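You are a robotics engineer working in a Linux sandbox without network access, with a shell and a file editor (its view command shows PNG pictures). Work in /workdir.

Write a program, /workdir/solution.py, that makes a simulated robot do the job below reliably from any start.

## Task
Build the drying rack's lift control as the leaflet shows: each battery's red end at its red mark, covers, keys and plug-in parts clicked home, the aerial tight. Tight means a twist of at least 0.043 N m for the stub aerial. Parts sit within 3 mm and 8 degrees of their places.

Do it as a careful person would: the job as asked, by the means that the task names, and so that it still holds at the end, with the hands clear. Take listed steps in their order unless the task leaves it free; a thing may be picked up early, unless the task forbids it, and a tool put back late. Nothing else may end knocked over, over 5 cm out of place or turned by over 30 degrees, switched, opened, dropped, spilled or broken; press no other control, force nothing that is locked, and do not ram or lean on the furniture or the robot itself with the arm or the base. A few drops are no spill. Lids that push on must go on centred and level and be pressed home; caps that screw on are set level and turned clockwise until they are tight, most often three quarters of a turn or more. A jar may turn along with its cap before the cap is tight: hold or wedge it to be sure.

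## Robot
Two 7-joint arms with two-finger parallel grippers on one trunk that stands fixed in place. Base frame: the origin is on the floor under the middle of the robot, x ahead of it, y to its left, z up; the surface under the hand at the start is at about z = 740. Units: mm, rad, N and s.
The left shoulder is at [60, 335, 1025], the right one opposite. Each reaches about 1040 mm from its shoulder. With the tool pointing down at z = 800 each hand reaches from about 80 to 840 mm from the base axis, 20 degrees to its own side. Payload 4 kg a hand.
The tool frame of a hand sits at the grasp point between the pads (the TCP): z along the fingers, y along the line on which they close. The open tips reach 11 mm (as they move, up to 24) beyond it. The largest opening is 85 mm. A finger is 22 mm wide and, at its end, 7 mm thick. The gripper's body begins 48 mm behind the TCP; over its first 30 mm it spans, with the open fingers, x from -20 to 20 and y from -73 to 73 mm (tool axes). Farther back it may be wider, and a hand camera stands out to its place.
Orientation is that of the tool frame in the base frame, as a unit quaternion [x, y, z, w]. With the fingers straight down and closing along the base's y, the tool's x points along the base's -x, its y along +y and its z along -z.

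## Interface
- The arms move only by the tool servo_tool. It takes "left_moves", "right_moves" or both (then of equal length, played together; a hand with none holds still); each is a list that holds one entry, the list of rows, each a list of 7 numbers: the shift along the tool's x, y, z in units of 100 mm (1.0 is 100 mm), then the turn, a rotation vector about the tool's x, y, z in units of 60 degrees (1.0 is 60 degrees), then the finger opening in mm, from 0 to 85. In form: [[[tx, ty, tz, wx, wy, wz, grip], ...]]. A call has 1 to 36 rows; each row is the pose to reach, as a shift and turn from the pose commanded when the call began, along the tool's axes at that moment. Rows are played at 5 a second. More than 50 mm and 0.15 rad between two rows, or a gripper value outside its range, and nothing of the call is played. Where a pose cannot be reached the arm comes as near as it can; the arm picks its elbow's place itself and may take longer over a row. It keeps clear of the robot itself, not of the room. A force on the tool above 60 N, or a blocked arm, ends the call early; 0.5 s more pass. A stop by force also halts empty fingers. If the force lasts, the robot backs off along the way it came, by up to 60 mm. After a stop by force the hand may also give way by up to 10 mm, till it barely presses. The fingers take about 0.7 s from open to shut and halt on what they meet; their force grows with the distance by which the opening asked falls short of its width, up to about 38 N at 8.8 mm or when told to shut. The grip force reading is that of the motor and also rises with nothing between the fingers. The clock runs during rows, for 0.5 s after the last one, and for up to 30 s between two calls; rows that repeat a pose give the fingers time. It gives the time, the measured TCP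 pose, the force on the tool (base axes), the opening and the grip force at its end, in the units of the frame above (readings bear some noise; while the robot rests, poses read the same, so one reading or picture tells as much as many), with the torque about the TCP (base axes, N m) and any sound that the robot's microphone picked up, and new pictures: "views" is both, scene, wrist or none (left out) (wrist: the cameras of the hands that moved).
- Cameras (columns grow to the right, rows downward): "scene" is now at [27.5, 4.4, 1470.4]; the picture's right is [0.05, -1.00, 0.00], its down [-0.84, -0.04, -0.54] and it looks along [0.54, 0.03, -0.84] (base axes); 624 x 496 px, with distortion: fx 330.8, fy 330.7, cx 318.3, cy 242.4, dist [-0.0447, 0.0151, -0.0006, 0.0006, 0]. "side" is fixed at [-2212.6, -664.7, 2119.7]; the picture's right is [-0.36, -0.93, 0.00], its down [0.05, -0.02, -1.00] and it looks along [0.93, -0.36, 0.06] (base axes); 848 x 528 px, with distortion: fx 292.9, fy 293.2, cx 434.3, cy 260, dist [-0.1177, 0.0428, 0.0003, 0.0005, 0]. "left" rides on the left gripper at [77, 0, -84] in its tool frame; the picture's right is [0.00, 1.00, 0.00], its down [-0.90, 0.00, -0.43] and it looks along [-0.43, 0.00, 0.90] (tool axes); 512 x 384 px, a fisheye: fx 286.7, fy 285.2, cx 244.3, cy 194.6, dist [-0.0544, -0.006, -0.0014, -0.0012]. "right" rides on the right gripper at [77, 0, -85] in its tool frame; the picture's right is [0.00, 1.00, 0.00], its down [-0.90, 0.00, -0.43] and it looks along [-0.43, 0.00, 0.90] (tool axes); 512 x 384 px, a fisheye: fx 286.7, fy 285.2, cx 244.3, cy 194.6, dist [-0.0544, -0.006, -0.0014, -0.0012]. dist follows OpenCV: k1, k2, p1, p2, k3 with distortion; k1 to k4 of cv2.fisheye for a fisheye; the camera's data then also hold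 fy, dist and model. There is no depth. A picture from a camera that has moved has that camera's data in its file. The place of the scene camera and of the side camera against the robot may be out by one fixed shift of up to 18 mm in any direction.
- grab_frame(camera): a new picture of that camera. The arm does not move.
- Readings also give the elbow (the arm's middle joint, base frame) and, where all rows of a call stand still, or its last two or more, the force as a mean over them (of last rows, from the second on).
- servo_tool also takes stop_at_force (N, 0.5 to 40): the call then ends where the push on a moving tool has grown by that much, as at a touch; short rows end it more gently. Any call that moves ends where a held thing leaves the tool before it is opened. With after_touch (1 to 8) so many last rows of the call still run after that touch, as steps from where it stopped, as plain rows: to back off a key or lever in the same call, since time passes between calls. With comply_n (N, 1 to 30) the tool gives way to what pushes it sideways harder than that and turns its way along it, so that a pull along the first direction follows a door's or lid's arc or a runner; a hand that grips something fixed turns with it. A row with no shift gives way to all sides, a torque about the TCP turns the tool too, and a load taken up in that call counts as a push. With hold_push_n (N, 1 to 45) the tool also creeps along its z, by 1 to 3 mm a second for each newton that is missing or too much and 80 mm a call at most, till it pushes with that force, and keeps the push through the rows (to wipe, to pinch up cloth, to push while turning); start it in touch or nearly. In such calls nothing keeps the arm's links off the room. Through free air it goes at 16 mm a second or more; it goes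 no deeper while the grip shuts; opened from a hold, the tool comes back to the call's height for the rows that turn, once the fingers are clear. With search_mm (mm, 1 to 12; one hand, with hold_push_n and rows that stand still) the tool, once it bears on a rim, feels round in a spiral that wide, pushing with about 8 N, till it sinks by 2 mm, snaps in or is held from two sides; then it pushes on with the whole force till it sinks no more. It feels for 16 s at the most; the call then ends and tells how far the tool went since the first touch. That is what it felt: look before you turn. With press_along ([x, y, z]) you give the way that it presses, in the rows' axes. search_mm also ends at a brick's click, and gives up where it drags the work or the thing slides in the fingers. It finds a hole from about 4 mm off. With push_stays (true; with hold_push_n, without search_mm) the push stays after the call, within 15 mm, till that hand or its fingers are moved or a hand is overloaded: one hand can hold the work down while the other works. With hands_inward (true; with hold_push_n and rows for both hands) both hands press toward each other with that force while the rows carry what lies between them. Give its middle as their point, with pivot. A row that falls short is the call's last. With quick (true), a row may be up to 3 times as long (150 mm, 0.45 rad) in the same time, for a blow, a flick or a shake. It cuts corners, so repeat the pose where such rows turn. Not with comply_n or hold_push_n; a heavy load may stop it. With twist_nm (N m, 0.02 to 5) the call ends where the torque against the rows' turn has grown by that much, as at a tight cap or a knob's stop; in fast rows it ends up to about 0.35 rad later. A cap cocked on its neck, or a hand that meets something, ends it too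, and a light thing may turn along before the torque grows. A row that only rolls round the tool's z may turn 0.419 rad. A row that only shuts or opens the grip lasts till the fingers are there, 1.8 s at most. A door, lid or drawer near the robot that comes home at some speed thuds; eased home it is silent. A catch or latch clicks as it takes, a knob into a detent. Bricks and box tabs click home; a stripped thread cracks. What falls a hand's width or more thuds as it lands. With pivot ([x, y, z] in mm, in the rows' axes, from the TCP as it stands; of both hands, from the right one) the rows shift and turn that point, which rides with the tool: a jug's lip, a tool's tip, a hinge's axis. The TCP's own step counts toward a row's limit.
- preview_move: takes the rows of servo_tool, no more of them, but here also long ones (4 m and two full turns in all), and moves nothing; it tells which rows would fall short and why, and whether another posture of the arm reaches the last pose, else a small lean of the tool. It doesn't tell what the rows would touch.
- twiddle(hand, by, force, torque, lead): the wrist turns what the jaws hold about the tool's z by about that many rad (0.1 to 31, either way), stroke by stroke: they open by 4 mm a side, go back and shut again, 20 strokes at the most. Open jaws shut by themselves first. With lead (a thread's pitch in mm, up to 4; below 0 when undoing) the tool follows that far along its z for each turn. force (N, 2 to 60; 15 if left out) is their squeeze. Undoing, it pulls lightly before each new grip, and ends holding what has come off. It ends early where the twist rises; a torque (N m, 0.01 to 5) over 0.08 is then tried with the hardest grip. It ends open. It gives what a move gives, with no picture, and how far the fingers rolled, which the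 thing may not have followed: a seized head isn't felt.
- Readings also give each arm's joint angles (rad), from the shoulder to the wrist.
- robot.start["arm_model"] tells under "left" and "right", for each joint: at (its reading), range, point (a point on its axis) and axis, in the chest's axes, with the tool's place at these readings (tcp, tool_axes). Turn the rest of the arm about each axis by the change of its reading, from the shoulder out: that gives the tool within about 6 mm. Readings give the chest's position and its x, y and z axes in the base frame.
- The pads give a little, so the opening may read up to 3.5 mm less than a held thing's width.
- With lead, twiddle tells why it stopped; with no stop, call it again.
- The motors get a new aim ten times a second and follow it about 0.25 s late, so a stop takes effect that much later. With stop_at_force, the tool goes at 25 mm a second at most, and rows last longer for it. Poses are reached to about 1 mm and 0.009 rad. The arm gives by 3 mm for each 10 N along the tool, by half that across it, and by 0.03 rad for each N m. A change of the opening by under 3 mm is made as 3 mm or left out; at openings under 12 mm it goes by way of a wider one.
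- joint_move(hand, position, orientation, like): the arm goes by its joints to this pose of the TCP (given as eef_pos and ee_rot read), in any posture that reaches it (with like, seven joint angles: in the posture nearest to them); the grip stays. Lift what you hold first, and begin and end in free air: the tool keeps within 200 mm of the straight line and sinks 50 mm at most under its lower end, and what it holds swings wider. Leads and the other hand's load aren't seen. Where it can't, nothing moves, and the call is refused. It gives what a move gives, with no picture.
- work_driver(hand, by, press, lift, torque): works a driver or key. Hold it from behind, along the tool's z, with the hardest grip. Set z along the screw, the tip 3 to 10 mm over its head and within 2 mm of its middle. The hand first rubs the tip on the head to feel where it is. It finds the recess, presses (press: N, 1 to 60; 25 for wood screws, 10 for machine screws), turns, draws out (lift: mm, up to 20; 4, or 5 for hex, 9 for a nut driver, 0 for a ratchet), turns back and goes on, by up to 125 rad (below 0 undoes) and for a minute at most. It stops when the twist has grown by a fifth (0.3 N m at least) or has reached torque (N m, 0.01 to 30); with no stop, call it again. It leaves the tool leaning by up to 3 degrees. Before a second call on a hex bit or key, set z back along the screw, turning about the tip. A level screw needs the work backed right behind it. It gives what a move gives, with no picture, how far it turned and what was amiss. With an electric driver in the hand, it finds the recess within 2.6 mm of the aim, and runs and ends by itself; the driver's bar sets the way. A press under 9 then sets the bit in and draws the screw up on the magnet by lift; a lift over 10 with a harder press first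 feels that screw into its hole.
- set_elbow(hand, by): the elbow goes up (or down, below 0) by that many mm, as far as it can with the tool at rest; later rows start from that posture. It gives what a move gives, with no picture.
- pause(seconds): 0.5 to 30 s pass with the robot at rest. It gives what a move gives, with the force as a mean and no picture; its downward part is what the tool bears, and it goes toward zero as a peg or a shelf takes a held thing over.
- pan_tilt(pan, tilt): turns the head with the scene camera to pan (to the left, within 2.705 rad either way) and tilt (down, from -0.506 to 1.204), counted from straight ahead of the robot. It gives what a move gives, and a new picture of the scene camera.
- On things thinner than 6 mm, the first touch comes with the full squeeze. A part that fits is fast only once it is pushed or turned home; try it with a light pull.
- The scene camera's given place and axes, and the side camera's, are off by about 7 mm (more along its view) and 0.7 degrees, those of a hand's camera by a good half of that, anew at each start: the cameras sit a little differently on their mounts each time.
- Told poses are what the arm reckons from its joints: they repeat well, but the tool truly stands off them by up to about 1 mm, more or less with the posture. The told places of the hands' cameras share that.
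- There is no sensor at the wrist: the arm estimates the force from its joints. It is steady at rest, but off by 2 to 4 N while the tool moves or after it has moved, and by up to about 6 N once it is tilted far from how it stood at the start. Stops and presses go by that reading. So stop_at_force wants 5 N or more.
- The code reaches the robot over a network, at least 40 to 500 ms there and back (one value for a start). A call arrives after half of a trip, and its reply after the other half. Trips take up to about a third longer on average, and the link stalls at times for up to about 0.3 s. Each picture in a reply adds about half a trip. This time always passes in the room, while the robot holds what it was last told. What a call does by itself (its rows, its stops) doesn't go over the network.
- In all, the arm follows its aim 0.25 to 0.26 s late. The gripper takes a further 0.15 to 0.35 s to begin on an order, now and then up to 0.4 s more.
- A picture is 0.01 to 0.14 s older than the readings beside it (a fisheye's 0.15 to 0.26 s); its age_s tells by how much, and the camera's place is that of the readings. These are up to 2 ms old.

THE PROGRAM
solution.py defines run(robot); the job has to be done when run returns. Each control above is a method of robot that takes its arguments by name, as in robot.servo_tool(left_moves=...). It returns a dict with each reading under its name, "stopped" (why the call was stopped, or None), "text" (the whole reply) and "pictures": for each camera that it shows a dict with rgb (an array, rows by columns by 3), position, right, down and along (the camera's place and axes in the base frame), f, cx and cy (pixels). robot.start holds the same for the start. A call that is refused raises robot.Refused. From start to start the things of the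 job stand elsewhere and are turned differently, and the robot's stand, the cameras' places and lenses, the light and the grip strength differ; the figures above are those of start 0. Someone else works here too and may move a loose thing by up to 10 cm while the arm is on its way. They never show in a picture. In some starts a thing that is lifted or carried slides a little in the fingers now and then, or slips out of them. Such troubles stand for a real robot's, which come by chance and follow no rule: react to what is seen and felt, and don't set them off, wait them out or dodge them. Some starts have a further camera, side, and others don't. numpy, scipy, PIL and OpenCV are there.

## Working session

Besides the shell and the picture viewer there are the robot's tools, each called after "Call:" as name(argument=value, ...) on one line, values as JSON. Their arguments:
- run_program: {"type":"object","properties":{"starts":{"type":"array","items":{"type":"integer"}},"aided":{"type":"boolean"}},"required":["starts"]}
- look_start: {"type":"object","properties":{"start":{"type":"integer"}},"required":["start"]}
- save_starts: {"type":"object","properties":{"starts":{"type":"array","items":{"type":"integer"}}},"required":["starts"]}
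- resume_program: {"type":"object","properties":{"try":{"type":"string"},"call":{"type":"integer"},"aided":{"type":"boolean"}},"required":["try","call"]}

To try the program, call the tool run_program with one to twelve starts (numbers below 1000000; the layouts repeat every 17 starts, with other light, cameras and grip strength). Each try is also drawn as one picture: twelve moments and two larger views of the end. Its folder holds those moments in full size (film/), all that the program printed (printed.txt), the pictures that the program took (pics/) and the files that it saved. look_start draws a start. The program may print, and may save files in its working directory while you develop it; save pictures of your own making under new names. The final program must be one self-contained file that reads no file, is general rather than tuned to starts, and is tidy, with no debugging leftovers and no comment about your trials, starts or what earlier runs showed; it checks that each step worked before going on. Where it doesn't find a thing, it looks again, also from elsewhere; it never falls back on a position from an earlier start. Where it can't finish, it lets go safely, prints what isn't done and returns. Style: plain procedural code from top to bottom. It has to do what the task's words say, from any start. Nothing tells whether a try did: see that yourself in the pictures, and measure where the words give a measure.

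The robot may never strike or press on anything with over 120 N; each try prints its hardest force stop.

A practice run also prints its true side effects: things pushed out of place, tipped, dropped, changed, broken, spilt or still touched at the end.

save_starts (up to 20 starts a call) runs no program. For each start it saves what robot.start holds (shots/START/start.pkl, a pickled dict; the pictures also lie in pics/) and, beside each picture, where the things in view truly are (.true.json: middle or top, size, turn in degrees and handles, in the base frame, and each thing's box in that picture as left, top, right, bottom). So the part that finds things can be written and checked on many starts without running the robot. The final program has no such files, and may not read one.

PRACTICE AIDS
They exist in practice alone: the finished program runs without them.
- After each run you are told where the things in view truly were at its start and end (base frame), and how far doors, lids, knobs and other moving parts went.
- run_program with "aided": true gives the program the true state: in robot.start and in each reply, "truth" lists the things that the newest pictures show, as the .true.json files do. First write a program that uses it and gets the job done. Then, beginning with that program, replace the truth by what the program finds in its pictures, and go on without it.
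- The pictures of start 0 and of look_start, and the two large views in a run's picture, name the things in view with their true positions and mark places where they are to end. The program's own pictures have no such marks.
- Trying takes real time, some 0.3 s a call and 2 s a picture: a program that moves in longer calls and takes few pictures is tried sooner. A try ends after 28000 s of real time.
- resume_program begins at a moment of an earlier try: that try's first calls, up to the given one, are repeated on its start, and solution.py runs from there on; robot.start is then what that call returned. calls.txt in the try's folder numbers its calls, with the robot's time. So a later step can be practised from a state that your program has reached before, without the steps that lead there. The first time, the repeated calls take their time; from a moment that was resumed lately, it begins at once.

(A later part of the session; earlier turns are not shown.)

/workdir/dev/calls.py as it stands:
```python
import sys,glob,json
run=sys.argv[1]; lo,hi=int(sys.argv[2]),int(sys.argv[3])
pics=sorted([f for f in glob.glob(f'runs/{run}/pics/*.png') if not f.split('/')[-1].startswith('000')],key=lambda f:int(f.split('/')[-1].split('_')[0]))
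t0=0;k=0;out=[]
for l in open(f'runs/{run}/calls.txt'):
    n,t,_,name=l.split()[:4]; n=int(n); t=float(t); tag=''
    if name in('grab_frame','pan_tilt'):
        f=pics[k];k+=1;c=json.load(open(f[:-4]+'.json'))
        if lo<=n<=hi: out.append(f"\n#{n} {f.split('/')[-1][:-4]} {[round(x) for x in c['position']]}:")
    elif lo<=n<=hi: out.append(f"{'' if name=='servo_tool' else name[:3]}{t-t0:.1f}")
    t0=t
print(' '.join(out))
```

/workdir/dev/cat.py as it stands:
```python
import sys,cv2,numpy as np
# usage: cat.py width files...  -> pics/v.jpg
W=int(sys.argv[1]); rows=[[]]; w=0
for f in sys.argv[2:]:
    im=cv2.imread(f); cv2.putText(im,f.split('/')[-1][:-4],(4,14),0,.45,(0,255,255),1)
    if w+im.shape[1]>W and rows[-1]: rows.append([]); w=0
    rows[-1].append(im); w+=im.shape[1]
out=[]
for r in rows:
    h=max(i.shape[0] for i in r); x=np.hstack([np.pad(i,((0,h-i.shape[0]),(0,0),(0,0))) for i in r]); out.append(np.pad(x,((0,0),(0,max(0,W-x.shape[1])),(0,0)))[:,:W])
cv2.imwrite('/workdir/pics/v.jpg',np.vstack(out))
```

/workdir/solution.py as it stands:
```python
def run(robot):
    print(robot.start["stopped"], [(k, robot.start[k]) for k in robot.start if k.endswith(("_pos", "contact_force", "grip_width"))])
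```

Call:
resume_program(try="051_start143", call=292)

```text
start 143: the program ran to its end; ended at 704 s after 0 calls; force stops 1, the hardest at 60 N; side effects: ct radio is still touched; picture: runs/056_start143/film.png
truly, at the start (base frame, mm): control back shell middle [584.0, 133.0, 748.0], turned 136.0 degrees; battery middle [412.0, 246.0, 747.0], turned -117.0 degrees; battery middle [490.0, 248.0, 751.0], turned -42.0 degrees; circuit board middle [388.0, 116.0, 759.0], turned 133.0 degrees; radio module middle [344.0, 47.0, 745.0], turned -111.0 degrees; buzzer middle [497.0, 36.0, 745.0], turned -63.0 degrees; control face plate middle [560.0, -37.0, 749.0], turned -57.0 degrees; battery cover middle [715.0, -45.0, 749.0], turned -142.0 degrees; dimmer wheel middle [420.0, 6.0, 747.0], turned -140.0 degrees; stub aerial middle [654.0, -177.0, 748.0], turned -110.0 degrees; green key cap middle [677.0, 10.0, 748.0], turned 168.0 degrees; red key cap middle [434.0, -45.0, 748.0], turned -73.0 degrees; blue key cap middle [620.0, -114.0, 748.0], turned -46.0 degrees; yellow key cap middle [695.0, -145.0, 748.0], turned -81.0 degrees; battery rest middle [475.0, 231.0, 743.0], turned -42.0 degrees; control leaflet middle [710.0, 169.0, 887.0], turned -44.0 degrees
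truly, at the end (base frame, mm): control back shell middle [586.0, 131.0, 748.0], turned 135.0 degrees; battery middle [641.0, 94.0, 755.0], turned -45.0 degrees; battery middle [624.0, 76.0, 755.0], turned 135.0 degrees; circuit board middle [561.0, 156.0, 763.0], turned 135.0 degrees; radio module middle [558.0, 142.0, 758.0], turned -44.0 degrees; buzzer middle [538.0, 162.0, 758.0], turned -150.0 degrees; control face plate middle [560.0, -37.0, 749.0], turned -57.0 degrees; battery cover middle [715.0, -45.0, 749.0], turned -142.0 degrees; dimmer wheel middle [420.0, 6.0, 747.0], turned -140.0 degrees; stub aerial middle [654.0, -177.0, 748.0], turned -110.0 degrees; green key cap middle [677.0, 10.0, 748.0], turned 168.0 degrees; red key cap middle [434.0, -45.0, 748.0], turned -73.0 degrees; blue key cap middle [620.0, -114.0, 748.0], turned -46.0 degrees; yellow key cap middle [695.0, -145.0, 748.0], turned -81.0 degrees; battery rest middle [475.0, 231.0, 743.0], turned -42.0 degrees; board rest middle [415.0, 146.0, 744.0], turned -45.0 degrees
stopped in row 14 (left hand): the force on the tool changed by as much as was asked; the commanded pose now lies on the row's line, as far along as the tool got [('left_eef_pos', [560.6, 140.2, 787.8]), ('left_contact_force', [-2.9, 0.1, 3.9]), ('left_grip_width', 0.0), ('right_eef_pos', [339.1, -319.8, 869.8]), ('right_contact_force', [-0.7, 1.8, -0.9]), ('right_grip_width', 85.0)]
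```

Call:
resume_program(try="051_start140", call=358)

```text
start 140: the program ran to its end; ended at 908 s after 0 calls; force stops 1, the hardest at 60 N; side effects: ct shell is still touched; picture: runs/057_start140/film.png
truly, at the start (base frame, mm): control back shell middle [616.0, 8.0, 748.0], turned -46.0 degrees; battery middle [523.0, 158.0, 751.0], turned -37.0 degrees; battery middle [550.0, 193.0, 751.0], turned -37.0 degrees; circuit board middle [418.0, 55.0, 760.0], turned -115.0 degrees; radio module middle [344.0, 109.0, 745.0], turned 22.0 degrees; buzzer middle [470.0, 198.0, 745.0], turned 57.0 degrees; control face plate middle [555.0, -97.0, 749.0], turned 119.0 degrees; battery cover middle [795.0, -163.0, 749.0], turned -156.0 degrees; dimmer wheel middle [694.0, -109.0, 747.0], turned -55.0 degrees; stub aerial middle [667.0, -180.0, 748.0], turned -80.0 degrees; green key cap middle [720.0, -218.0, 748.0], turned -113.0 degrees; red key cap middle [464.0, -22.0, 748.0], turned -122.0 degrees; blue key cap middle [503.0, -161.0, 748.0], turned 4.0 degrees; yellow key cap middle [667.0, -322.0, 748.0], turned 60.0 degrees; large gear middle [767.0, -301.0, 744.0], turned -45.0 degrees; board rest middle [414.0, 74.0, 744.0], turned -45.0 degrees
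truly, at the end (base frame, mm): control back shell middle [617.0, 7.0, 748.0], turned -46.0 degrees; battery middle [581.0, 63.0, 755.0], turned -46.0 degrees; battery middle [563.0, 46.0, 755.0], turned 134.0 degrees; circuit board middle [602.0, -64.0, 753.0], turned -52.0 degrees; radio module middle [344.0, 109.0, 745.0], turned 22.0 degrees; buzzer middle [470.0, 198.0, 745.0], turned 57.0 degrees; control face plate middle [553.0, -105.0, 749.0], turned 120.0 degrees; battery cover middle [795.0, -163.0, 749.0], turned -156.0 degrees; dimmer wheel middle [694.0, -109.0, 747.0], turned -55.0 degrees; stub aerial middle [667.0, -180.0, 748.0], turned -80.0 degrees; green key cap middle [720.0, -218.0, 748.0], turned -113.0 degrees; red key cap middle [464.0, -22.0, 748.0], turned -122.0 degrees; blue key cap middle [503.0, -161.0, 748.0], turned 4.0 degrees; yellow key cap middle [667.0, -322.0, 748.0], turned 60.0 degrees; control leaflet middle [772.0, 45.0, 887.0], turned -46.0 degrees; large gear middle [767.0, -301.0, 744.0], turned -45.0 degrees
None [('left_eef_pos', [341.0, 319.4, 870.4]), ('left_contact_force', [1.2, -0.7, -0.2]), ('left_grip_width', 85.2), ('right_eef_pos', [636.8, -109.1, 764.0]), ('right_contact_force', [1.2, -1.5, -0.3]), ('right_grip_width', 55.2)]
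```

Call:
resume_program(try="051_start137", call=352)

```text
start 137: the program ran to its end; ended at 690 s after 0 calls; force stops 1, the hardest at 60 N; side effects: none; picture: runs/058_start137/film.png
truly, at the start (base frame, mm): control back shell middle [527.0, 60.0, 748.0], turned -45.0 degrees; battery middle [337.0, 222.0, 747.0], turned 38.0 degrees; battery middle [470.0, 192.0, 747.0], turned -147.0 degrees; circuit board middle [281.0, 107.0, 753.0], turned -151.0 degrees; radio module middle [476.0, -4.0, 745.0], turned -79.0 degrees; buzzer middle [432.0, 160.0, 745.0], turned -48.0 degrees; control face plate middle [527.0, -127.0, 749.0], turned -56.0 degrees; battery cover middle [667.0, -123.0, 749.0], turned -36.0 degrees; dimmer wheel middle [601.0, 77.0, 747.0], turned -34.0 degrees; stub aerial middle [650.0, -19.0, 748.0], turned 46.0 degrees; green key cap middle [407.0, 61.0, 748.0], turned -160.0 degrees; red key cap middle [694.0, -47.0, 748.0], turned 167.0 degrees; blue key cap middle [799.0, -67.0, 748.0], turned 127.0 degrees; yellow key cap middle [612.0, -240.0, 748.0], turned 3.0 degrees; control leaflet middle [642.0, 176.0, 887.0], turned -45.0 degrees; battery rest middle [408.0, 225.0, 743.0], turned -45.0 degrees
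truly, at the end (base frame, mm): control back shell middle [530.0, 58.0, 748.0], turned -45.0 degrees; battery middle [475.0, 96.0, 755.0], turned 135.0 degrees; battery middle [493.0, 114.0, 755.0], turned -45.0 degrees; circuit board middle [554.0, 33.0, 763.0], turned -45.0 degrees; radio module middle [557.0, 48.0, 758.0], turned 134.0 degrees; buzzer middle [578.0, 27.0, 758.0], turned -80.0 degrees; control face plate middle [554.0, 34.0, 759.0], turned -46.0 degrees; battery cover middle [484.0, 105.0, 759.0], turned -45.0 degrees; dimmer wheel middle [601.0, 77.0, 747.0], turned -34.0 degrees; stub aerial middle [650.0, -19.0, 748.0], turned 46.0 degrees; green key cap middle [407.0, 61.0, 748.0], turned -160.0 degrees; red key cap middle [694.0, -47.0, 748.0], turned 167.0 degrees; blue key cap middle [799.0, -67.0, 748.0], turned 127.0 degrees; yellow key cap middle [612.0, -240.0, 748.0], turned 3.0 degrees; control leaflet middle [642.0, 176.0, 887.0], turned -45.0 degrees; battery rest middle [408.0, 225.0, 743.0], turned -45.0 degrees
None [('left_eef_pos', [339.9, 319.8, 870.2]), ('left_contact_force', [-0.6, 1.3, 1.4]), ('left_grip_width', 84.9), ('right_eef_pos', [558.6, 38.4, 826.5]), ('right_contact_force', [0.6, 0.6, 1.2]), ('right_grip_width', 0.0)]
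```

Call:
resume_program(try="051_start137", call=179)

```text
start 137: the program ran to its end; ended at 361 s after 0 calls; force stops 0; side effects: none; picture: runs/059_start137/film.png
truly, at the start (base frame, mm): control back shell middle [527.0, 60.0, 748.0], turned -45.0 degrees; battery middle [337.0, 222.0, 747.0], turned 38.0 degrees; battery middle [470.0, 192.0, 747.0], turned -147.0 degrees; circuit board middle [281.0, 107.0, 753.0], turned -151.0 degrees; radio module middle [476.0, -4.0, 745.0], turned -79.0 degrees; buzzer middle [432.0, 160.0, 745.0], turned -48.0 degrees; control face plate middle [527.0, -127.0, 749.0], turned -56.0 degrees; battery cover middle [667.0, -123.0, 749.0], turned -36.0 degrees; dimmer wheel middle [601.0, 77.0, 747.0], turned -34.0 degrees; stub aerial middle [650.0, -19.0, 748.0], turned 46.0 degrees; green key cap middle [407.0, 61.0, 748.0], turned -160.0 degrees; red key cap middle [694.0, -47.0, 748.0], turned 167.0 degrees; blue key cap middle [799.0, -67.0, 748.0], turned 127.0 degrees; yellow key cap middle [612.0, -240.0, 748.0], turned 3.0 degrees; control leaflet middle [642.0, 176.0, 887.0], turned -45.0 degrees; battery rest middle [408.0, 225.0, 743.0], turned -45.0 degrees
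truly, at the end (base frame, mm): control back shell middle [527.0, 60.0, 748.0], turned -45.0 degrees; battery middle [472.0, 97.0, 755.0], turned 135.0 degrees; battery middle [491.0, 115.0, 755.0], turned -45.0 degrees; circuit board middle [281.0, 107.0, 753.0], turned -151.0 degrees; radio module middle [476.0, -4.0, 745.0], turned -79.0 degrees; buzzer middle [432.0, 160.0, 745.0], turned -48.0 degrees; control face plate middle [527.0, -127.0, 749.0], turned -56.0 degrees; battery cover middle [667.0, -123.0, 749.0], turned -36.0 degrees; dimmer wheel middle [601.0, 77.0, 747.0], turned -34.0 degrees; stub aerial middle [650.0, -19.0, 748.0], turned 46.0 degrees; green key cap middle [407.0, 61.0, 748.0], turned -160.0 degrees; red key cap middle [694.0, -47.0, 748.0], turned 167.0 degrees; blue key cap middle [799.0, -67.0, 748.0], turned 127.0 degrees; yellow key cap middle [612.0, -240.0, 748.0], turned 3.0 degrees; board rest middle [343.0, 145.0, 744.0], turned -45.0 degrees; battery rest middle [408.0, 225.0, 743.0], turned -45.0 degrees
None [('left_eef_pos', [471.2, 97.2, 820.4]), ('left_contact_force', [-0.3, 1.4, 0.9]), ('left_grip_width', 0.0), ('right_eef_pos', [339.9, -320.4, 871.2]), ('right_contact_force', [1.0, -0.3, 0.0]), ('right_grip_width', 85.2)]
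```

Call:
resume_program(try="051_start143", call=155)

```text
start 143: the program ran to its end; ended at 386 s after 0 calls; force stops 0; side effects: none; picture: runs/060_start143/film.png
truly, at the start (base frame, mm): control back shell middle [584.0, 133.0, 748.0], turned 136.0 degrees; battery middle [412.0, 246.0, 747.0], turned -117.0 degrees; battery middle [490.0, 248.0, 751.0], turned -42.0 degrees; circuit board middle [388.0, 116.0, 759.0], turned 133.0 degrees; radio module middle [344.0, 47.0, 745.0], turned -111.0 degrees; buzzer middle [497.0, 36.0, 745.0], turned -63.0 degrees; control face plate middle [560.0, -37.0, 749.0], turned -57.0 degrees; battery cover middle [715.0, -45.0, 749.0], turned -142.0 degrees; dimmer wheel middle [420.0, 6.0, 747.0], turned -140.0 degrees; stub aerial middle [654.0, -177.0, 748.0], turned -110.0 degrees; green key cap middle [677.0, 10.0, 748.0], turned 168.0 degrees; red key cap middle [434.0, -45.0, 748.0], turned -73.0 degrees; blue key cap middle [620.0, -114.0, 748.0], turned -46.0 degrees; yellow key cap middle [695.0, -145.0, 748.0], turned -81.0 degrees; battery rest middle [475.0, 231.0, 743.0], turned -42.0 degrees; control leaflet middle [710.0, 169.0, 887.0], turned -44.0 degrees
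truly, at the end (base frame, mm): control back shell middle [584.0, 132.0, 748.0], turned 135.0 degrees; battery middle [640.0, 95.0, 755.0], turned -45.0 degrees; battery middle [622.0, 77.0, 755.0], turned 135.0 degrees; circuit board middle [388.0, 116.0, 759.0], turned 133.0 degrees; radio module middle [344.0, 47.0, 745.0], turned -111.0 degrees; buzzer middle [497.0, 36.0, 745.0], turned -63.0 degrees; control face plate middle [560.0, -37.0, 749.0], turned -57.0 degrees; battery cover middle [715.0, -45.0, 749.0], turned -142.0 degrees; dimmer wheel middle [420.0, 6.0, 747.0], turned -140.0 degrees; stub aerial middle [654.0, -177.0, 748.0], turned -110.0 degrees; green key cap middle [677.0, 10.0, 748.0], turned 168.0 degrees; red key cap middle [434.0, -45.0, 748.0], turned -73.0 degrees; blue key cap middle [620.0, -114.0, 748.0], turned -46.0 degrees; yellow key cap middle [695.0, -145.0, 748.0], turned -81.0 degrees; board rest middle [414.0, 145.0, 744.0], turned -45.0 degrees; battery rest middle [475.0, 231.0, 743.0], turned -42.0 degrees
None [('left_eef_pos', [523.8, 113.5, 840.1]), ('left_contact_force', [-1.5, 0.4, -1.7]), ('left_grip_width', 85.0), ('right_eef_pos', [338.9, -319.4, 870.2]), ('right_contact_force', [-0.7, 1.8, -1.1]), ('right_grip_width', 0.0)]
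```

Call:
resume_program(try="051_start140", call=176)

```text
start 140: the program ran to its end; ended at 360 s after 0 calls; force stops 1, the hardest at 60 N; side effects: none; picture: runs/061_start140/film.png
truly, at the start (base frame, mm): control back shell middle [616.0, 8.0, 748.0], turned -46.0 degrees; battery middle [523.0, 158.0, 751.0], turned -37.0 degrees; battery middle [550.0, 193.0, 751.0], turned -37.0 degrees; circuit board middle [418.0, 55.0, 760.0], turned -115.0 degrees; radio module middle [344.0, 109.0, 745.0], turned 22.0 degrees; buzzer middle [470.0, 198.0, 745.0], turned 57.0 degrees; control face plate middle [555.0, -97.0, 749.0], turned 119.0 degrees; battery cover middle [795.0, -163.0, 749.0], turned -156.0 degrees; dimmer wheel middle [694.0, -109.0, 747.0], turned -55.0 degrees; stub aerial middle [667.0, -180.0, 748.0], turned -80.0 degrees; green key cap middle [720.0, -218.0, 748.0], turned -113.0 degrees; red key cap middle [464.0, -22.0, 748.0], turned -122.0 degrees; blue key cap middle [503.0, -161.0, 748.0], turned 4.0 degrees; yellow key cap middle [667.0, -322.0, 748.0], turned 60.0 degrees; large gear middle [767.0, -301.0, 744.0], turned -45.0 degrees; board rest middle [414.0, 74.0, 744.0], turned -45.0 degrees
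truly, at the end (base frame, mm): control back shell middle [617.0, 7.0, 748.0], turned -46.0 degrees; battery middle [581.0, 63.0, 755.0], turned -46.0 degrees; battery middle [563.0, 46.0, 755.0], turned 134.0 degrees; circuit board middle [418.0, 55.0, 760.0], turned -115.0 degrees; radio module middle [344.0, 109.0, 745.0], turned 22.0 degrees; buzzer middle [470.0, 198.0, 745.0], turned 57.0 degrees; control face plate middle [555.0, -97.0, 749.0], turned 119.0 degrees; battery cover middle [795.0, -163.0, 749.0], turned -156.0 degrees; dimmer wheel middle [694.0, -109.0, 747.0], turned -55.0 degrees; stub aerial middle [667.0, -180.0, 748.0], turned -80.0 degrees; red key cap middle [464.0, -22.0, 748.0], turned -122.0 degrees; blue key cap middle [503.0, -161.0, 748.0], turned 4.0 degrees; board rest middle [414.0, 74.0, 744.0], turned -45.0 degrees; battery rest middle [536.0, 174.0, 743.0], turned -37.0 degrees; control leaflet middle [772.0, 45.0, 887.0], turned -46.0 degrees
None [('left_eef_pos', [417.4, 55.6, 812.6]), ('left_contact_force', [1.9, -0.8, 0.5]), ('left_grip_width', 60.8), ('right_eef_pos', [340.3, -319.4, 870.6]), ('right_contact_force', [0.2, -1.8, 0.1]), ('right_grip_width', 84.8)]
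```

```bash
cd /workdir; cat runs/0[345]*/log.txt | grep -o "stopped[^;]*" | sed 's/[0-9.]\+/N/g;s/(left hand)//;s/(right hand)//' | cut -c1-90 | sort | uniq -c | sort -rn | head -12; python3 dev/calls.py 051_start140 50 176 | sed 's/_left//;s/_right//' | cut -c1-120; grep -v "#D" src/g_find.py | sed -n '/^def feel_table/,/^def /p'
```

```text
   3074 stopped in row N : the force on the tool changed by as much as was asked
    126 stopped: the twist at the wrist rose to the torque asked for
     64 stopped in row N : the held thing left the tool
      7 stopped in row N : the arm was blocked (upper arm on something outside)
      5 stopped in row N : the force on the tool passed its limit at N N (the readings are from af
6.1 
#51 068 [846, -325, 1005]: 5.1 
#53 070 [869, -480, 1003]: 3.4 
#55 073 [959, -478, 986]: 13.9 6.0 1.4 26.6 
#60 081 [462, 196, 888]: 6.4 2.1 2.8 set2.1 1.0 
#66 088 [485, 107, 890]: 3.5 1.8 set1.1 1.2 
#71 094 [576, 120, 890]: 1.7 1.4 1.7 1.8 0.8 
#77 100 [542, 191, 900]: 2.7 1.8 1.6 set1.2 1.4 0.9 
#84 108 [582, 112, 903]: 1.2 2.0 2.2 
#88 113 [582, 113, 857]: 1.6 1.4 1.7 1.0 
#93 118 [624, -2, 888]: 1.9 3.0 2.6 1.7 1.9 
#99 125 [624, -4, 897]: 2.2 1.2 3.9 1.6 
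#104 131 [627, -2, 902]: 2.2 1.8 2.0 1.7 
#109 136 [538, 226, 900]: 2.4 set2.0 2.4 
#113 141 [512, 143, 890]: 3.3 1.5 
#116 144 [587, 164, 897]: 1.9 1.8 1.8 1.2 
#121 149 [569, 226, 900]: 2.5 1.8 1.8 1.8 
#126 155 [474, 254, 885]: 1.2 2.0 1.3 
#130 159 [472, 251, 840]: 1.6 1.9 2.1 2.0 1.8 1.8 1.7 1.4 
#139 169 [623, -29, 877]: 1.9 2.9 2.9 1.6 1.8 
#145 176 [623, -30, 884]: 2.5 1.3 3.9 1.6 
#150 181 [620, -19, 890]: 2.1 1.6 1.8 1.8 1.8 
#156 188 [444, 122, 909]: 2.4 1.8 1.9 1.0 5.2 
#162 195 [350, 97, 904]: 5.6 1.9 3.0 2.6 
#167 200 [384, -25, 902]: 3.5 
#169 202 [486, 29, 909]: 4.3 1.8 set1.5 2.0 set1.2 1.6 
#176 210 [380, -10, 898]:
def feel_table():
    """Checks the table's height by touch, which is good to 2 mm.  A new height has to be confirmed by the next try."""
    hand, T = warily(touch_spot)
    use(hand)
    travel(hand, raised(T, 30), grip=0)
    before, felt = S.table, S.table - 20 + lower(hand, raised(T, -20), 10, step=1.5)
    move(hand, raised(T, HOVER), step=12)
    if abs(felt - before) > 2:
        S.table = felt if abs(felt - TABLE) > 2 else TABLE
        raise Trouble("the finger tips did not meet the table where it was expected")


def first_look(first, attempt):
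```

```bash
cd /workdir; grep -l "arm was blocked" runs/0[345]*/log.txt; grep -B3 -A2 "passed its limit" runs/0[345]*/log.txt | sed 's/runs\///;s/\/log.txt//;s/ el \[[^]]*\] q \[[^]]*\]//' | cut -c1-210; for a in "137 179 352" "143 155 292"; do set -- $a; echo; python3 dev/calls.py 051_start$1 $2 $3 | sed 's/_left//;s/_right//' | awk 'NF<=9' | cut -c1-120; done
```

```text
runs/033_start0/log.txt
036_start46-  relocate battery 0.27 shift [ 0.93 -0.34  0.  ] turn [-0.   -0.    0.53] z 7.0 ERR [ 1.1  0.3 -0. ] tilt 68
036_start46-  #329 servo l 2  [642.2, 213.7, 789.3] F [-0.3, 2.4, -1.6] g 62.4
036_start46-  #330 servo l 7 {'stop_at_force': 12} [642.3, 214.1, 766.7] F [-0.3, 1.5, 0.1] g 62.4
036_start46:  #331 servo l 6  [643.1, 210.5, 774.6] F [1.8, 3.1, 0.6] g 0.0 stopped in row 2 (left hand): the force on the tool passed its limit at 60 N (the readings are from after the stop); the commanded pos
036_start46-  #332 servo l 4  [643.3, 210.0, 773.6] F [2.2, 0.4, -1.7] g 62.0
036_start46-  #333 servo l 6  [643.2, 210.2, 819.4] F [-0.3, 1.5, -0.1] g 62.0
--
036_start46-  relocate battery 0.77 shift [-0.11 -0.54 -0.  ] turn [0.   0.   0.25] z 6.9 ERR [ 0.4 -0.2 -0.1] tilt 45
036_start46-  #441 servo l 2  [619.4, 234.9, 788.8] F [-0.5, 1.7, -0.9] g 62.4
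036_start46-  #442 servo l 7 {'stop_at_force': 12} [618.7, 235.9, 766.5] F [-0.2, 1.2, -1.7] g 62.4
036_start46:  #443 servo l 6  [621.4, 230.6, 774.7] F [-0.8, 0.8, -0.4] g 0.0 stopped in row 3 (left hand): the force on the tool passed its limit at 60 N (the readings are from after the stop); the commanded p
036_start46-  #444 servo l 4  [621.2, 230.7, 774.6] F [-1.1, 1.2, -0.3] g 62.4
036_start46-  #445 servo l 6  [620.8, 230.9, 819.3] F [0.3, 1.8, -0.8] g 62.4
--
038_start56-  #590 servo r 2  [588.1, -13.1, 803.3] F [0.5, 0.0, 1.2] g 0.0
038_start56-  #591 servo r 19 {'stop_at_force': 25} [588.6, -13.2, 792.7] F [0.5, -1.8, 3.2] g 0.0 stopped in row 17 (right hand): the force on the tool changed by as much as was asked; the commanded pose now l
038_start56-  thumb plate 25 [0.82 0.26 1.04] 0
038_start56:  #592 servo r 26 {'stop_at_force': 38} [588.7, -13.1, 791.6] F [0.8, -1.2, 2.4] g 0.0 heard: snap stopped in row 12 (right hand): the force on the tool passed its limit at 60 N (the readings are fr
038_start56-  thumb plate 38 [ 0.92  0.36 -0.06] 1
038_start56-  #593 servo r 3  [588.9, -13.3, 825.9] F [0.0, 1.8, -0.4] g 0.0
--
039_start68-  relocate buzzer 0.50 shift [-0.06 -0.26 -0.  ] turn [0.   0.   0.09] z 9.9 ERR [-0.3 -0.2 -0.1] tilt 177
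039_start68-  #456 servo l 2  [369.3, 0.1, 788.9] F [0.4, 0.9, 0.2] g 26.5
039_start68-  #457 servo l 7 {'stop_at_force': 12} [369.5, -0.2, 767.0] F [0.9, -1.2, 0.9] g 26.5
039_start68:  #458 servo l 6  [369.5, -0.2, 768.0] F [0.1, 0.0, -0.2] g 13.7 stopped in row 1 (left hand): the force on the tool passed its limit at 60 N (the readings are from after the stop); the commanded po
039_start68-  #459 servo l 4  [369.1, -0.0, 798.1] F [1.3, 0.5, 0.6] g 13.7
039_start68-  travel 0 0 0.0
--
040_start86-  #639 servo l 2  [557.1, 41.4, 804.3] F [-0.9, 0.4, 1.4] g 0.0
040_start86-  #640 servo l 19 {'stop_at_force': 25} [557.3, 41.0, 792.3] F [-0.6, 0.3, 6.4] g 0.0 stopped in row 16 (left hand): the force on the tool changed by as much as was asked; the commanded pose now lie
040_start86-  thumb plate 25 [ 0.9  -0.71  0.4 ] 0
040_start86:  #641 servo l 26 {'stop_at_force': 38} [557.4, 41.4, 791.4] F [-1.7, 1.2, 3.0] g 0.0 heard: snap stopped in row 12 (left hand): the force on the tool passed its limit at 60 N (the readings are from
040_start86-  thumb plate 38 [ 1.   -0.31 -0.5 ] 1
040_start86-  #642 servo l 3  [558.0, 40.9, 826.5] F [0.1, -0.2, 1.0] g 0.0


#179 214 [513, 29, 902]: 3.5 2.4 2.5 1.3 
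#184 220 [350, 150, 896]: 2.9 1.5 
#193 229 [219, 61, 900]: 2.6 2.5 2.8 1.3 
#198 235 [324, 38, 897]: 4.8 2.6 2.3 
#202 239 [214, 69, 890]: 1.3 2.1 2.4 
#206 244 [213, 70, 845]: 1.7 2.1 2.2 2.0 
#211 249 [553, -73, 898]: 2.6 0.9 
#220 259 [607, -20, 895]: 3.5 1.3 4.0 1.7 
#225 264 [609, -18, 895]: 3.6 2.1 2.3 2.5 
#236 276 [484, 122, 879]: 3.6 1.9 1.1 
#240 280 [506, 179, 896]: 1.3 2.0 2.3 
#244 284 [506, 182, 851]: 1.6 2.2 1.9 1.2 
#269 311 [456, 55, 884]: 3.9 
#271 313 [457, 95, 882]: 1.3 2.0 2.5 
#308 353 [723, -165, 896]: 3.4 
#310 355 [730, -167, 895]: 1.3 2.0 2.5 
#314 359 [729, -168, 850]: 1.7 4.3 
#317 362 [483, -2, 905]: 2.9 
#325 370 [536, 51, 900]: 7.9 
#327 373 [481, -66, 908]: 6.3 
#329 375 [570, -196, 906]: 6.9 
#331 377 [485, -63, 895]: 1.4 2.1 2.2 
#335 381 [485, -62, 849]: 1.6 set1.7 3.1 
#339 385 [446, 34, 907]: 2.9 
#348 395 [500, 88, 900]: 2.9 1.1 4.2 1.6

2.8 2.7 1.4 
#158 193 [435, 58, 907]: 3.2 2.9 1.3 
#162 198 [452, 164, 906]: 3.5 2.3 
#171 208 [329, 74, 906]: 11.0 2.9 1.9 
#189 227 [522, 135, 907]: 3.4 2.7 1.1 7.8 
#194 233 [416, 121, 906]: 7.2 2.8 2.8 2.5 
#199 239 [431, 14, 906]: 2.9 2.7 1.7 
#203 243 [537, 28, 906]: 4.7 2.9 set1.4 1.1 
#208 248 [531, 138, 890]: 1.7 2.3 2.7 
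#212 253 [532, 138, 845]: 2.1 3.1 2.7 1.2 
#217 258 [564, 46, 897]: 2.7 1.7 
#226 268 [618, 99, 895]: 3.5 1.5 4.2 1.9 
#231 273 [612, 101, 895]: 3.1 2.4 2.2 7.0 
#236 278 [446, 75, 880]: 8.1 
#238 281 [549, -2, 880]: 6.9 3.5 2.8 1.6 
#243 286 [521, 109, 896]: 1.6 2.3 2.5 
#247 290 [522, 108, 851]: 2.0 3.2 2.3 1.1 
#258 302 [611, 142, 903]: 3.8 2.3 1.9 
#262 306 [322, -11, 884]: 3.4 2.9 3.0 1.7 
#273 318 [323, 0, 909]: 1.6 2.4 2.8 
#277 322 [325, -1, 864]: 2.2 2.4 2.3 1.5 
#288 334 [593, 106, 918]: 2.9 1.7 4.0 3.9
```

Call:
resume_program(try="051_start140", call=129)

```text
start 140: the program ran to its end; ended at 273 s after 0 calls; force stops 1, the hardest at 60 N; side effects: ct cell1 is still touched; ct rest is still touched; picture: runs/062_start140/film.png
truly, at the start (base frame, mm): control back shell middle [616.0, 8.0, 748.0], turned -46.0 degrees; battery middle [523.0, 158.0, 751.0], turned -37.0 degrees; battery middle [550.0, 193.0, 751.0], turned -37.0 degrees; circuit board middle [418.0, 55.0, 760.0], turned -115.0 degrees; radio module middle [344.0, 109.0, 745.0], turned 22.0 degrees; buzzer middle [470.0, 198.0, 745.0], turned 57.0 degrees; control face plate middle [555.0, -97.0, 749.0], turned 119.0 degrees; battery cover middle [795.0, -163.0, 749.0], turned -156.0 degrees; dimmer wheel middle [694.0, -109.0, 747.0], turned -55.0 degrees; stub aerial middle [667.0, -180.0, 748.0], turned -80.0 degrees; green key cap middle [720.0, -218.0, 748.0], turned -113.0 degrees; red key cap middle [464.0, -22.0, 748.0], turned -122.0 degrees; blue key cap middle [503.0, -161.0, 748.0], turned 4.0 degrees; yellow key cap middle [667.0, -322.0, 748.0], turned 60.0 degrees; large gear middle [767.0, -301.0, 744.0], turned -45.0 degrees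; board rest middle [414.0, 74.0, 744.0], turned -45.0 degrees
truly, at the end (base frame, mm): control back shell middle [616.0, 6.0, 748.0], turned -46.0 degrees; battery middle [580.0, 62.0, 755.0], turned -46.0 degrees; battery middle [550.0, 193.0, 751.0], turned -36.0 degrees; circuit board middle [418.0, 55.0, 760.0], turned -115.0 degrees; radio module middle [344.0, 109.0, 745.0], turned 22.0 degrees; buzzer middle [470.0, 198.0, 745.0], turned 57.0 degrees; control face plate middle [555.0, -97.0, 749.0], turned 119.0 degrees; battery cover middle [795.0, -163.0, 749.0], turned -156.0 degrees; dimmer wheel middle [694.0, -109.0, 747.0], turned -55.0 degrees; stub aerial middle [667.0, -180.0, 748.0], turned -80.0 degrees; green key cap middle [720.0, -218.0, 748.0], turned -113.0 degrees; red key cap middle [464.0, -22.0, 748.0], turned -122.0 degrees; blue key cap middle [503.0, -161.0, 748.0], turned 4.0 degrees; yellow key cap middle [667.0, -322.0, 748.0], turned 60.0 degrees; battery rest middle [536.0, 174.0, 743.0], turned -37.0 degrees; board rest middle [414.0, 74.0, 744.0], turned -45.0 degrees
stopped in row 2 (left hand): the force on the tool passed its limit at 60 N (the readings are from after the stop); the commanded pose is now the measured one [('left_eef_pos', [546.3, 196.2, 772.9]), ('left_contact_force', [0.3, -1.5, 1.8]), ('left_grip_width', 14.0), ('right_eef_pos', [339.3, -319.1, 870.5]), ('right_contact_force', [-0.2, -2.3, -0.6]), ('right_grip_width', 84.8)]
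```

Call:
resume_program(try="051_start137", call=334)

```text
start 137: the program ran to its end; ended at 657 s after 0 calls; force stops 0; side effects: ct face is still touched; picture: runs/063_start137/film.png
truly, at the start (base frame, mm): control back shell middle [527.0, 60.0, 748.0], turned -45.0 degrees; battery middle [337.0, 222.0, 747.0], turned 38.0 degrees; battery middle [470.0, 192.0, 747.0], turned -147.0 degrees; circuit board middle [281.0, 107.0, 753.0], turned -151.0 degrees; radio module middle [476.0, -4.0, 745.0], turned -79.0 degrees; buzzer middle [432.0, 160.0, 745.0], turned -48.0 degrees; control face plate middle [527.0, -127.0, 749.0], turned -56.0 degrees; battery cover middle [667.0, -123.0, 749.0], turned -36.0 degrees; dimmer wheel middle [601.0, 77.0, 747.0], turned -34.0 degrees; stub aerial middle [650.0, -19.0, 748.0], turned 46.0 degrees; green key cap middle [407.0, 61.0, 748.0], turned -160.0 degrees; red key cap middle [694.0, -47.0, 748.0], turned 167.0 degrees; blue key cap middle [799.0, -67.0, 748.0], turned 127.0 degrees; yellow key cap middle [612.0, -240.0, 748.0], turned 3.0 degrees; control leaflet middle [642.0, 176.0, 887.0], turned -45.0 degrees; battery rest middle [408.0, 225.0, 743.0], turned -45.0 degrees
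truly, at the end (base frame, mm): control back shell middle [529.0, 59.0, 748.0], turned -45.0 degrees; battery middle [474.0, 96.0, 755.0], turned 135.0 degrees; battery middle [492.0, 114.0, 755.0], turned -45.0 degrees; circuit board middle [553.0, 34.0, 763.0], turned -45.0 degrees; radio module middle [557.0, 48.0, 758.0], turned 134.0 degrees; buzzer middle [577.0, 27.0, 758.0], turned -80.0 degrees; control face plate middle [527.0, -126.0, 749.0], turned -56.0 degrees; battery cover middle [483.0, 106.0, 759.0], turned -45.0 degrees; dimmer wheel middle [601.0, 77.0, 747.0], turned -34.0 degrees; stub aerial middle [650.0, -19.0, 748.0], turned 46.0 degrees; green key cap middle [407.0, 61.0, 748.0], turned -160.0 degrees; red key cap middle [694.0, -47.0, 748.0], turned 167.0 degrees; blue key cap middle [799.0, -67.0, 748.0], turned 127.0 degrees; yellow key cap middle [612.0, -240.0, 748.0], turned 3.0 degrees; battery rest middle [408.0, 225.0, 743.0], turned -45.0 degrees; large gear middle [696.0, -230.0, 744.0], turned -45.0 degrees
None [('left_eef_pos', [340.0, 319.9, 870.2]), ('left_contact_force', [-0.4, 1.7, 1.2]), ('left_grip_width', 84.9), ('right_eef_pos', [527.4, -126.5, 766.0]), ('right_contact_force', [1.3, 0.9, 0.7]), ('right_grip_width', 57.9)]
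```

Call:
resume_program(try="051_start143", call=246)

```text
start 143: the program ran to its end; ended at 606 s after 0 calls; force stops 1, the hardest at 60 N; side effects: ct buzzer is still touched; picture: runs/064_start143/film.png
truly, at the start (base frame, mm): control back shell middle [584.0, 133.0, 748.0], turned 136.0 degrees; battery middle [412.0, 246.0, 747.0], turned -117.0 degrees; battery middle [490.0, 248.0, 751.0], turned -42.0 degrees; circuit board middle [388.0, 116.0, 759.0], turned 133.0 degrees; radio module middle [344.0, 47.0, 745.0], turned -111.0 degrees; buzzer middle [497.0, 36.0, 745.0], turned -63.0 degrees; control face plate middle [560.0, -37.0, 749.0], turned -57.0 degrees; battery cover middle [715.0, -45.0, 749.0], turned -142.0 degrees; dimmer wheel middle [420.0, 6.0, 747.0], turned -140.0 degrees; stub aerial middle [654.0, -177.0, 748.0], turned -110.0 degrees; green key cap middle [677.0, 10.0, 748.0], turned 168.0 degrees; red key cap middle [434.0, -45.0, 748.0], turned -73.0 degrees; blue key cap middle [620.0, -114.0, 748.0], turned -46.0 degrees; yellow key cap middle [695.0, -145.0, 748.0], turned -81.0 degrees; battery rest middle [475.0, 231.0, 743.0], turned -42.0 degrees; control leaflet middle [710.0, 169.0, 887.0], turned -44.0 degrees
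truly, at the end (base frame, mm): control back shell middle [584.0, 132.0, 748.0], turned 135.0 degrees; battery middle [640.0, 95.0, 755.0], turned -45.0 degrees; battery middle [623.0, 77.0, 755.0], turned 135.0 degrees; circuit board middle [560.0, 157.0, 763.0], turned 135.0 degrees; radio module middle [344.0, 47.0, 745.0], turned -111.0 degrees; buzzer middle [497.0, 36.0, 745.0], turned -63.0 degrees; control face plate middle [560.0, -37.0, 749.0], turned -57.0 degrees; battery cover middle [715.0, -45.0, 749.0], turned -142.0 degrees; dimmer wheel middle [420.0, 6.0, 747.0], turned -140.0 degrees; stub aerial middle [654.0, -177.0, 748.0], turned -110.0 degrees; green key cap middle [677.0, 10.0, 748.0], turned 168.0 degrees; red key cap middle [434.0, -45.0, 748.0], turned -73.0 degrees; blue key cap middle [620.0, -114.0, 748.0], turned -46.0 degrees; yellow key cap middle [695.0, -145.0, 748.0], turned -81.0 degrees; board rest middle [415.0, 146.0, 744.0], turned -45.0 degrees; battery rest middle [475.0, 231.0, 743.0], turned -42.0 degrees
None [('left_eef_pos', [497.4, 35.5, 766.8]), ('left_contact_force', [-2.5, -0.3, -1.1]), ('left_grip_width', 14.0), ('right_eef_pos', [339.3, -319.8, 869.7]), ('right_contact_force', [0.0, 1.8, -1.8]), ('right_grip_width', 85.0)]
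```

Call:
resume_program(try="051_start143", call=211)

```text
start 143: the program ran to its end; ended at 520 s after 0 calls; force stops 1, the hardest at 60 N; side effects: ct board is still touched; picture: runs/065_start143/film.png
truly, at the start (base frame, mm): control back shell middle [584.0, 133.0, 748.0], turned 136.0 degrees; battery middle [412.0, 246.0, 747.0], turned -117.0 degrees; battery middle [490.0, 248.0, 751.0], turned -42.0 degrees; circuit board middle [388.0, 116.0, 759.0], turned 133.0 degrees; radio module middle [344.0, 47.0, 745.0], turned -111.0 degrees; buzzer middle [497.0, 36.0, 745.0], turned -63.0 degrees; control face plate middle [560.0, -37.0, 749.0], turned -57.0 degrees; battery cover middle [715.0, -45.0, 749.0], turned -142.0 degrees; dimmer wheel middle [420.0, 6.0, 747.0], turned -140.0 degrees; stub aerial middle [654.0, -177.0, 748.0], turned -110.0 degrees; green key cap middle [677.0, 10.0, 748.0], turned 168.0 degrees; red key cap middle [434.0, -45.0, 748.0], turned -73.0 degrees; blue key cap middle [620.0, -114.0, 748.0], turned -46.0 degrees; yellow key cap middle [695.0, -145.0, 748.0], turned -81.0 degrees; battery rest middle [475.0, 231.0, 743.0], turned -42.0 degrees; control leaflet middle [710.0, 169.0, 887.0], turned -44.0 degrees
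truly, at the end (base frame, mm): control back shell middle [584.0, 132.0, 748.0], turned 135.0 degrees; battery middle [640.0, 95.0, 755.0], turned -45.0 degrees; battery middle [622.0, 77.0, 755.0], turned 135.0 degrees; circuit board middle [481.0, 72.0, 753.0], turned -128.0 degrees; radio module middle [344.0, 47.0, 745.0], turned -111.0 degrees; buzzer middle [497.0, 36.0, 745.0], turned -63.0 degrees; control face plate middle [560.0, -37.0, 749.0], turned -57.0 degrees; battery cover middle [715.0, -45.0, 749.0], turned -142.0 degrees; dimmer wheel middle [420.0, 6.0, 747.0], turned -140.0 degrees; stub aerial middle [654.0, -177.0, 748.0], turned -110.0 degrees; green key cap middle [677.0, 10.0, 748.0], turned 168.0 degrees; red key cap middle [434.0, -45.0, 748.0], turned -73.0 degrees; blue key cap middle [620.0, -114.0, 748.0], turned -46.0 degrees; yellow key cap middle [695.0, -145.0, 748.0], turned -81.0 degrees; board rest middle [415.0, 146.0, 744.0], turned -45.0 degrees; battery rest middle [475.0, 231.0, 743.0], turned -42.0 degrees
None [('left_eef_pos', [485.2, 76.8, 761.2]), ('left_contact_force', [-1.1, 1.1, 3.1]), ('left_grip_width', 48.8), ('right_eef_pos', [339.9, -320.0, 869.9]), ('right_contact_force', [0.1, 1.3, -2.0]), ('right_grip_width', 85.0)]
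```

Call:
resume_program(try="051_start143", call=178)

```text
start 143: the program ran to its end; ended at 442 s after 0 calls; force stops 0; side effects: ct board is still touched; picture: runs/066_start143/film.png
truly, at the start (base frame, mm): control back shell middle [584.0, 133.0, 748.0], turned 136.0 degrees; battery middle [412.0, 246.0, 747.0], turned -117.0 degrees; battery middle [490.0, 248.0, 751.0], turned -42.0 degrees; circuit board middle [388.0, 116.0, 759.0], turned 133.0 degrees; radio module middle [344.0, 47.0, 745.0], turned -111.0 degrees; buzzer middle [497.0, 36.0, 745.0], turned -63.0 degrees; control face plate middle [560.0, -37.0, 749.0], turned -57.0 degrees; battery cover middle [715.0, -45.0, 749.0], turned -142.0 degrees; dimmer wheel middle [420.0, 6.0, 747.0], turned -140.0 degrees; stub aerial middle [654.0, -177.0, 748.0], turned -110.0 degrees; green key cap middle [677.0, 10.0, 748.0], turned 168.0 degrees; red key cap middle [434.0, -45.0, 748.0], turned -73.0 degrees; blue key cap middle [620.0, -114.0, 748.0], turned -46.0 degrees; yellow key cap middle [695.0, -145.0, 748.0], turned -81.0 degrees; battery rest middle [475.0, 231.0, 743.0], turned -42.0 degrees; control leaflet middle [710.0, 169.0, 887.0], turned -44.0 degrees
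truly, at the end (base frame, mm): control back shell middle [584.0, 132.0, 748.0], turned 135.0 degrees; battery middle [640.0, 95.0, 755.0], turned -45.0 degrees; battery middle [622.0, 77.0, 755.0], turned 135.0 degrees; circuit board middle [388.0, 116.0, 759.0], turned 134.0 degrees; radio module middle [344.0, 47.0, 745.0], turned -111.0 degrees; buzzer middle [497.0, 36.0, 745.0], turned -63.0 degrees; control face plate middle [560.0, -37.0, 749.0], turned -57.0 degrees; battery cover middle [715.0, -45.0, 749.0], turned -142.0 degrees; dimmer wheel middle [420.0, 6.0, 747.0], turned -140.0 degrees; stub aerial middle [654.0, -177.0, 748.0], turned -110.0 degrees; green key cap middle [677.0, 10.0, 748.0], turned 168.0 degrees; red key cap middle [434.0, -45.0, 748.0], turned -73.0 degrees; blue key cap middle [620.0, -114.0, 748.0], turned -46.0 degrees; yellow key cap middle [695.0, -145.0, 748.0], turned -81.0 degrees; board rest middle [415.0, 146.0, 744.0], turned -45.0 degrees; battery rest middle [475.0, 231.0, 743.0], turned -42.0 degrees
None [('left_eef_pos', [388.1, 116.3, 764.8]), ('left_contact_force', [-2.6, -1.9, 5.7]), ('left_grip_width', 49.1), ('right_eef_pos', [339.0, -319.4, 870.2]), ('right_contact_force', [0.7, 1.9, -0.8]), ('right_grip_width', 0.0)]
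```

```bash
cd /workdir; python3 dev/calls.py 051_start143 150 212; python3 dev/cat.py 1600 runs/051_start143/pics/{208,212,227,233,243,248}_*.png
```

```text
2.8 1.6 4.4 2.0 
#154 189_left [694, 39, 902]: 2.8 2.7 1.4 
#158 193_left [435, 58, 907]: 3.2 2.9 1.3 
#162 198_left [452, 164, 906]: 3.5 2.3 
#165 201_left [365, 186, 909]: set2.0 3.4 3.1 3.0 2.5 
#171 208_left [329, 74, 906]: 11.0 2.9 1.9 
#175 212_left [434, 52, 891]: 1.7 2.4 2.8 1.7 2.9 3.0 1.1 1.3 3.4 1.1 2.2 2.3 2.8 
#189 227_left [522, 135, 907]: 3.4 2.7 1.1 7.8 
#194 233_right [416, 121, 906]: 7.2 2.8 2.8 2.5 
#199 239_left [431, 14, 906]: 2.9 2.7 1.7 
#203 243_left [537, 28, 906]: 4.7 2.9 set1.4 1.1 
#208 248_left [531, 138, 890]: 1.7 2.3 2.7 
#212 253_left [532, 138, 845]:
```

View /workdir/pics/v.jpg

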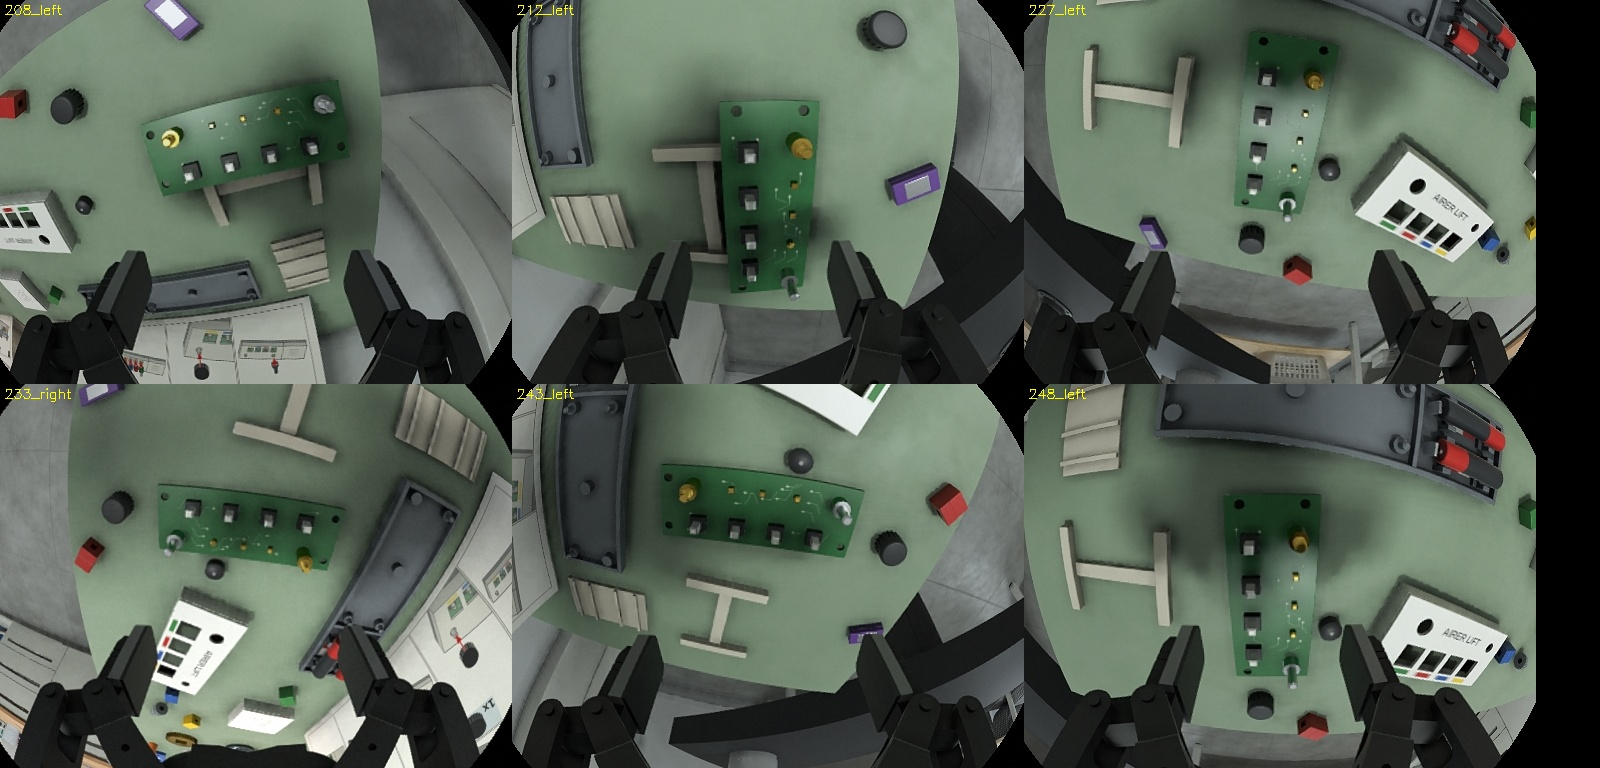

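```bash
cd /workdir; python3 dev/final.py | head -2; cmp solution.py runs/051_start135/solution.py && echo identical
```

```text
1705 lines 80107 chars
unused top: ['run']
identical
```

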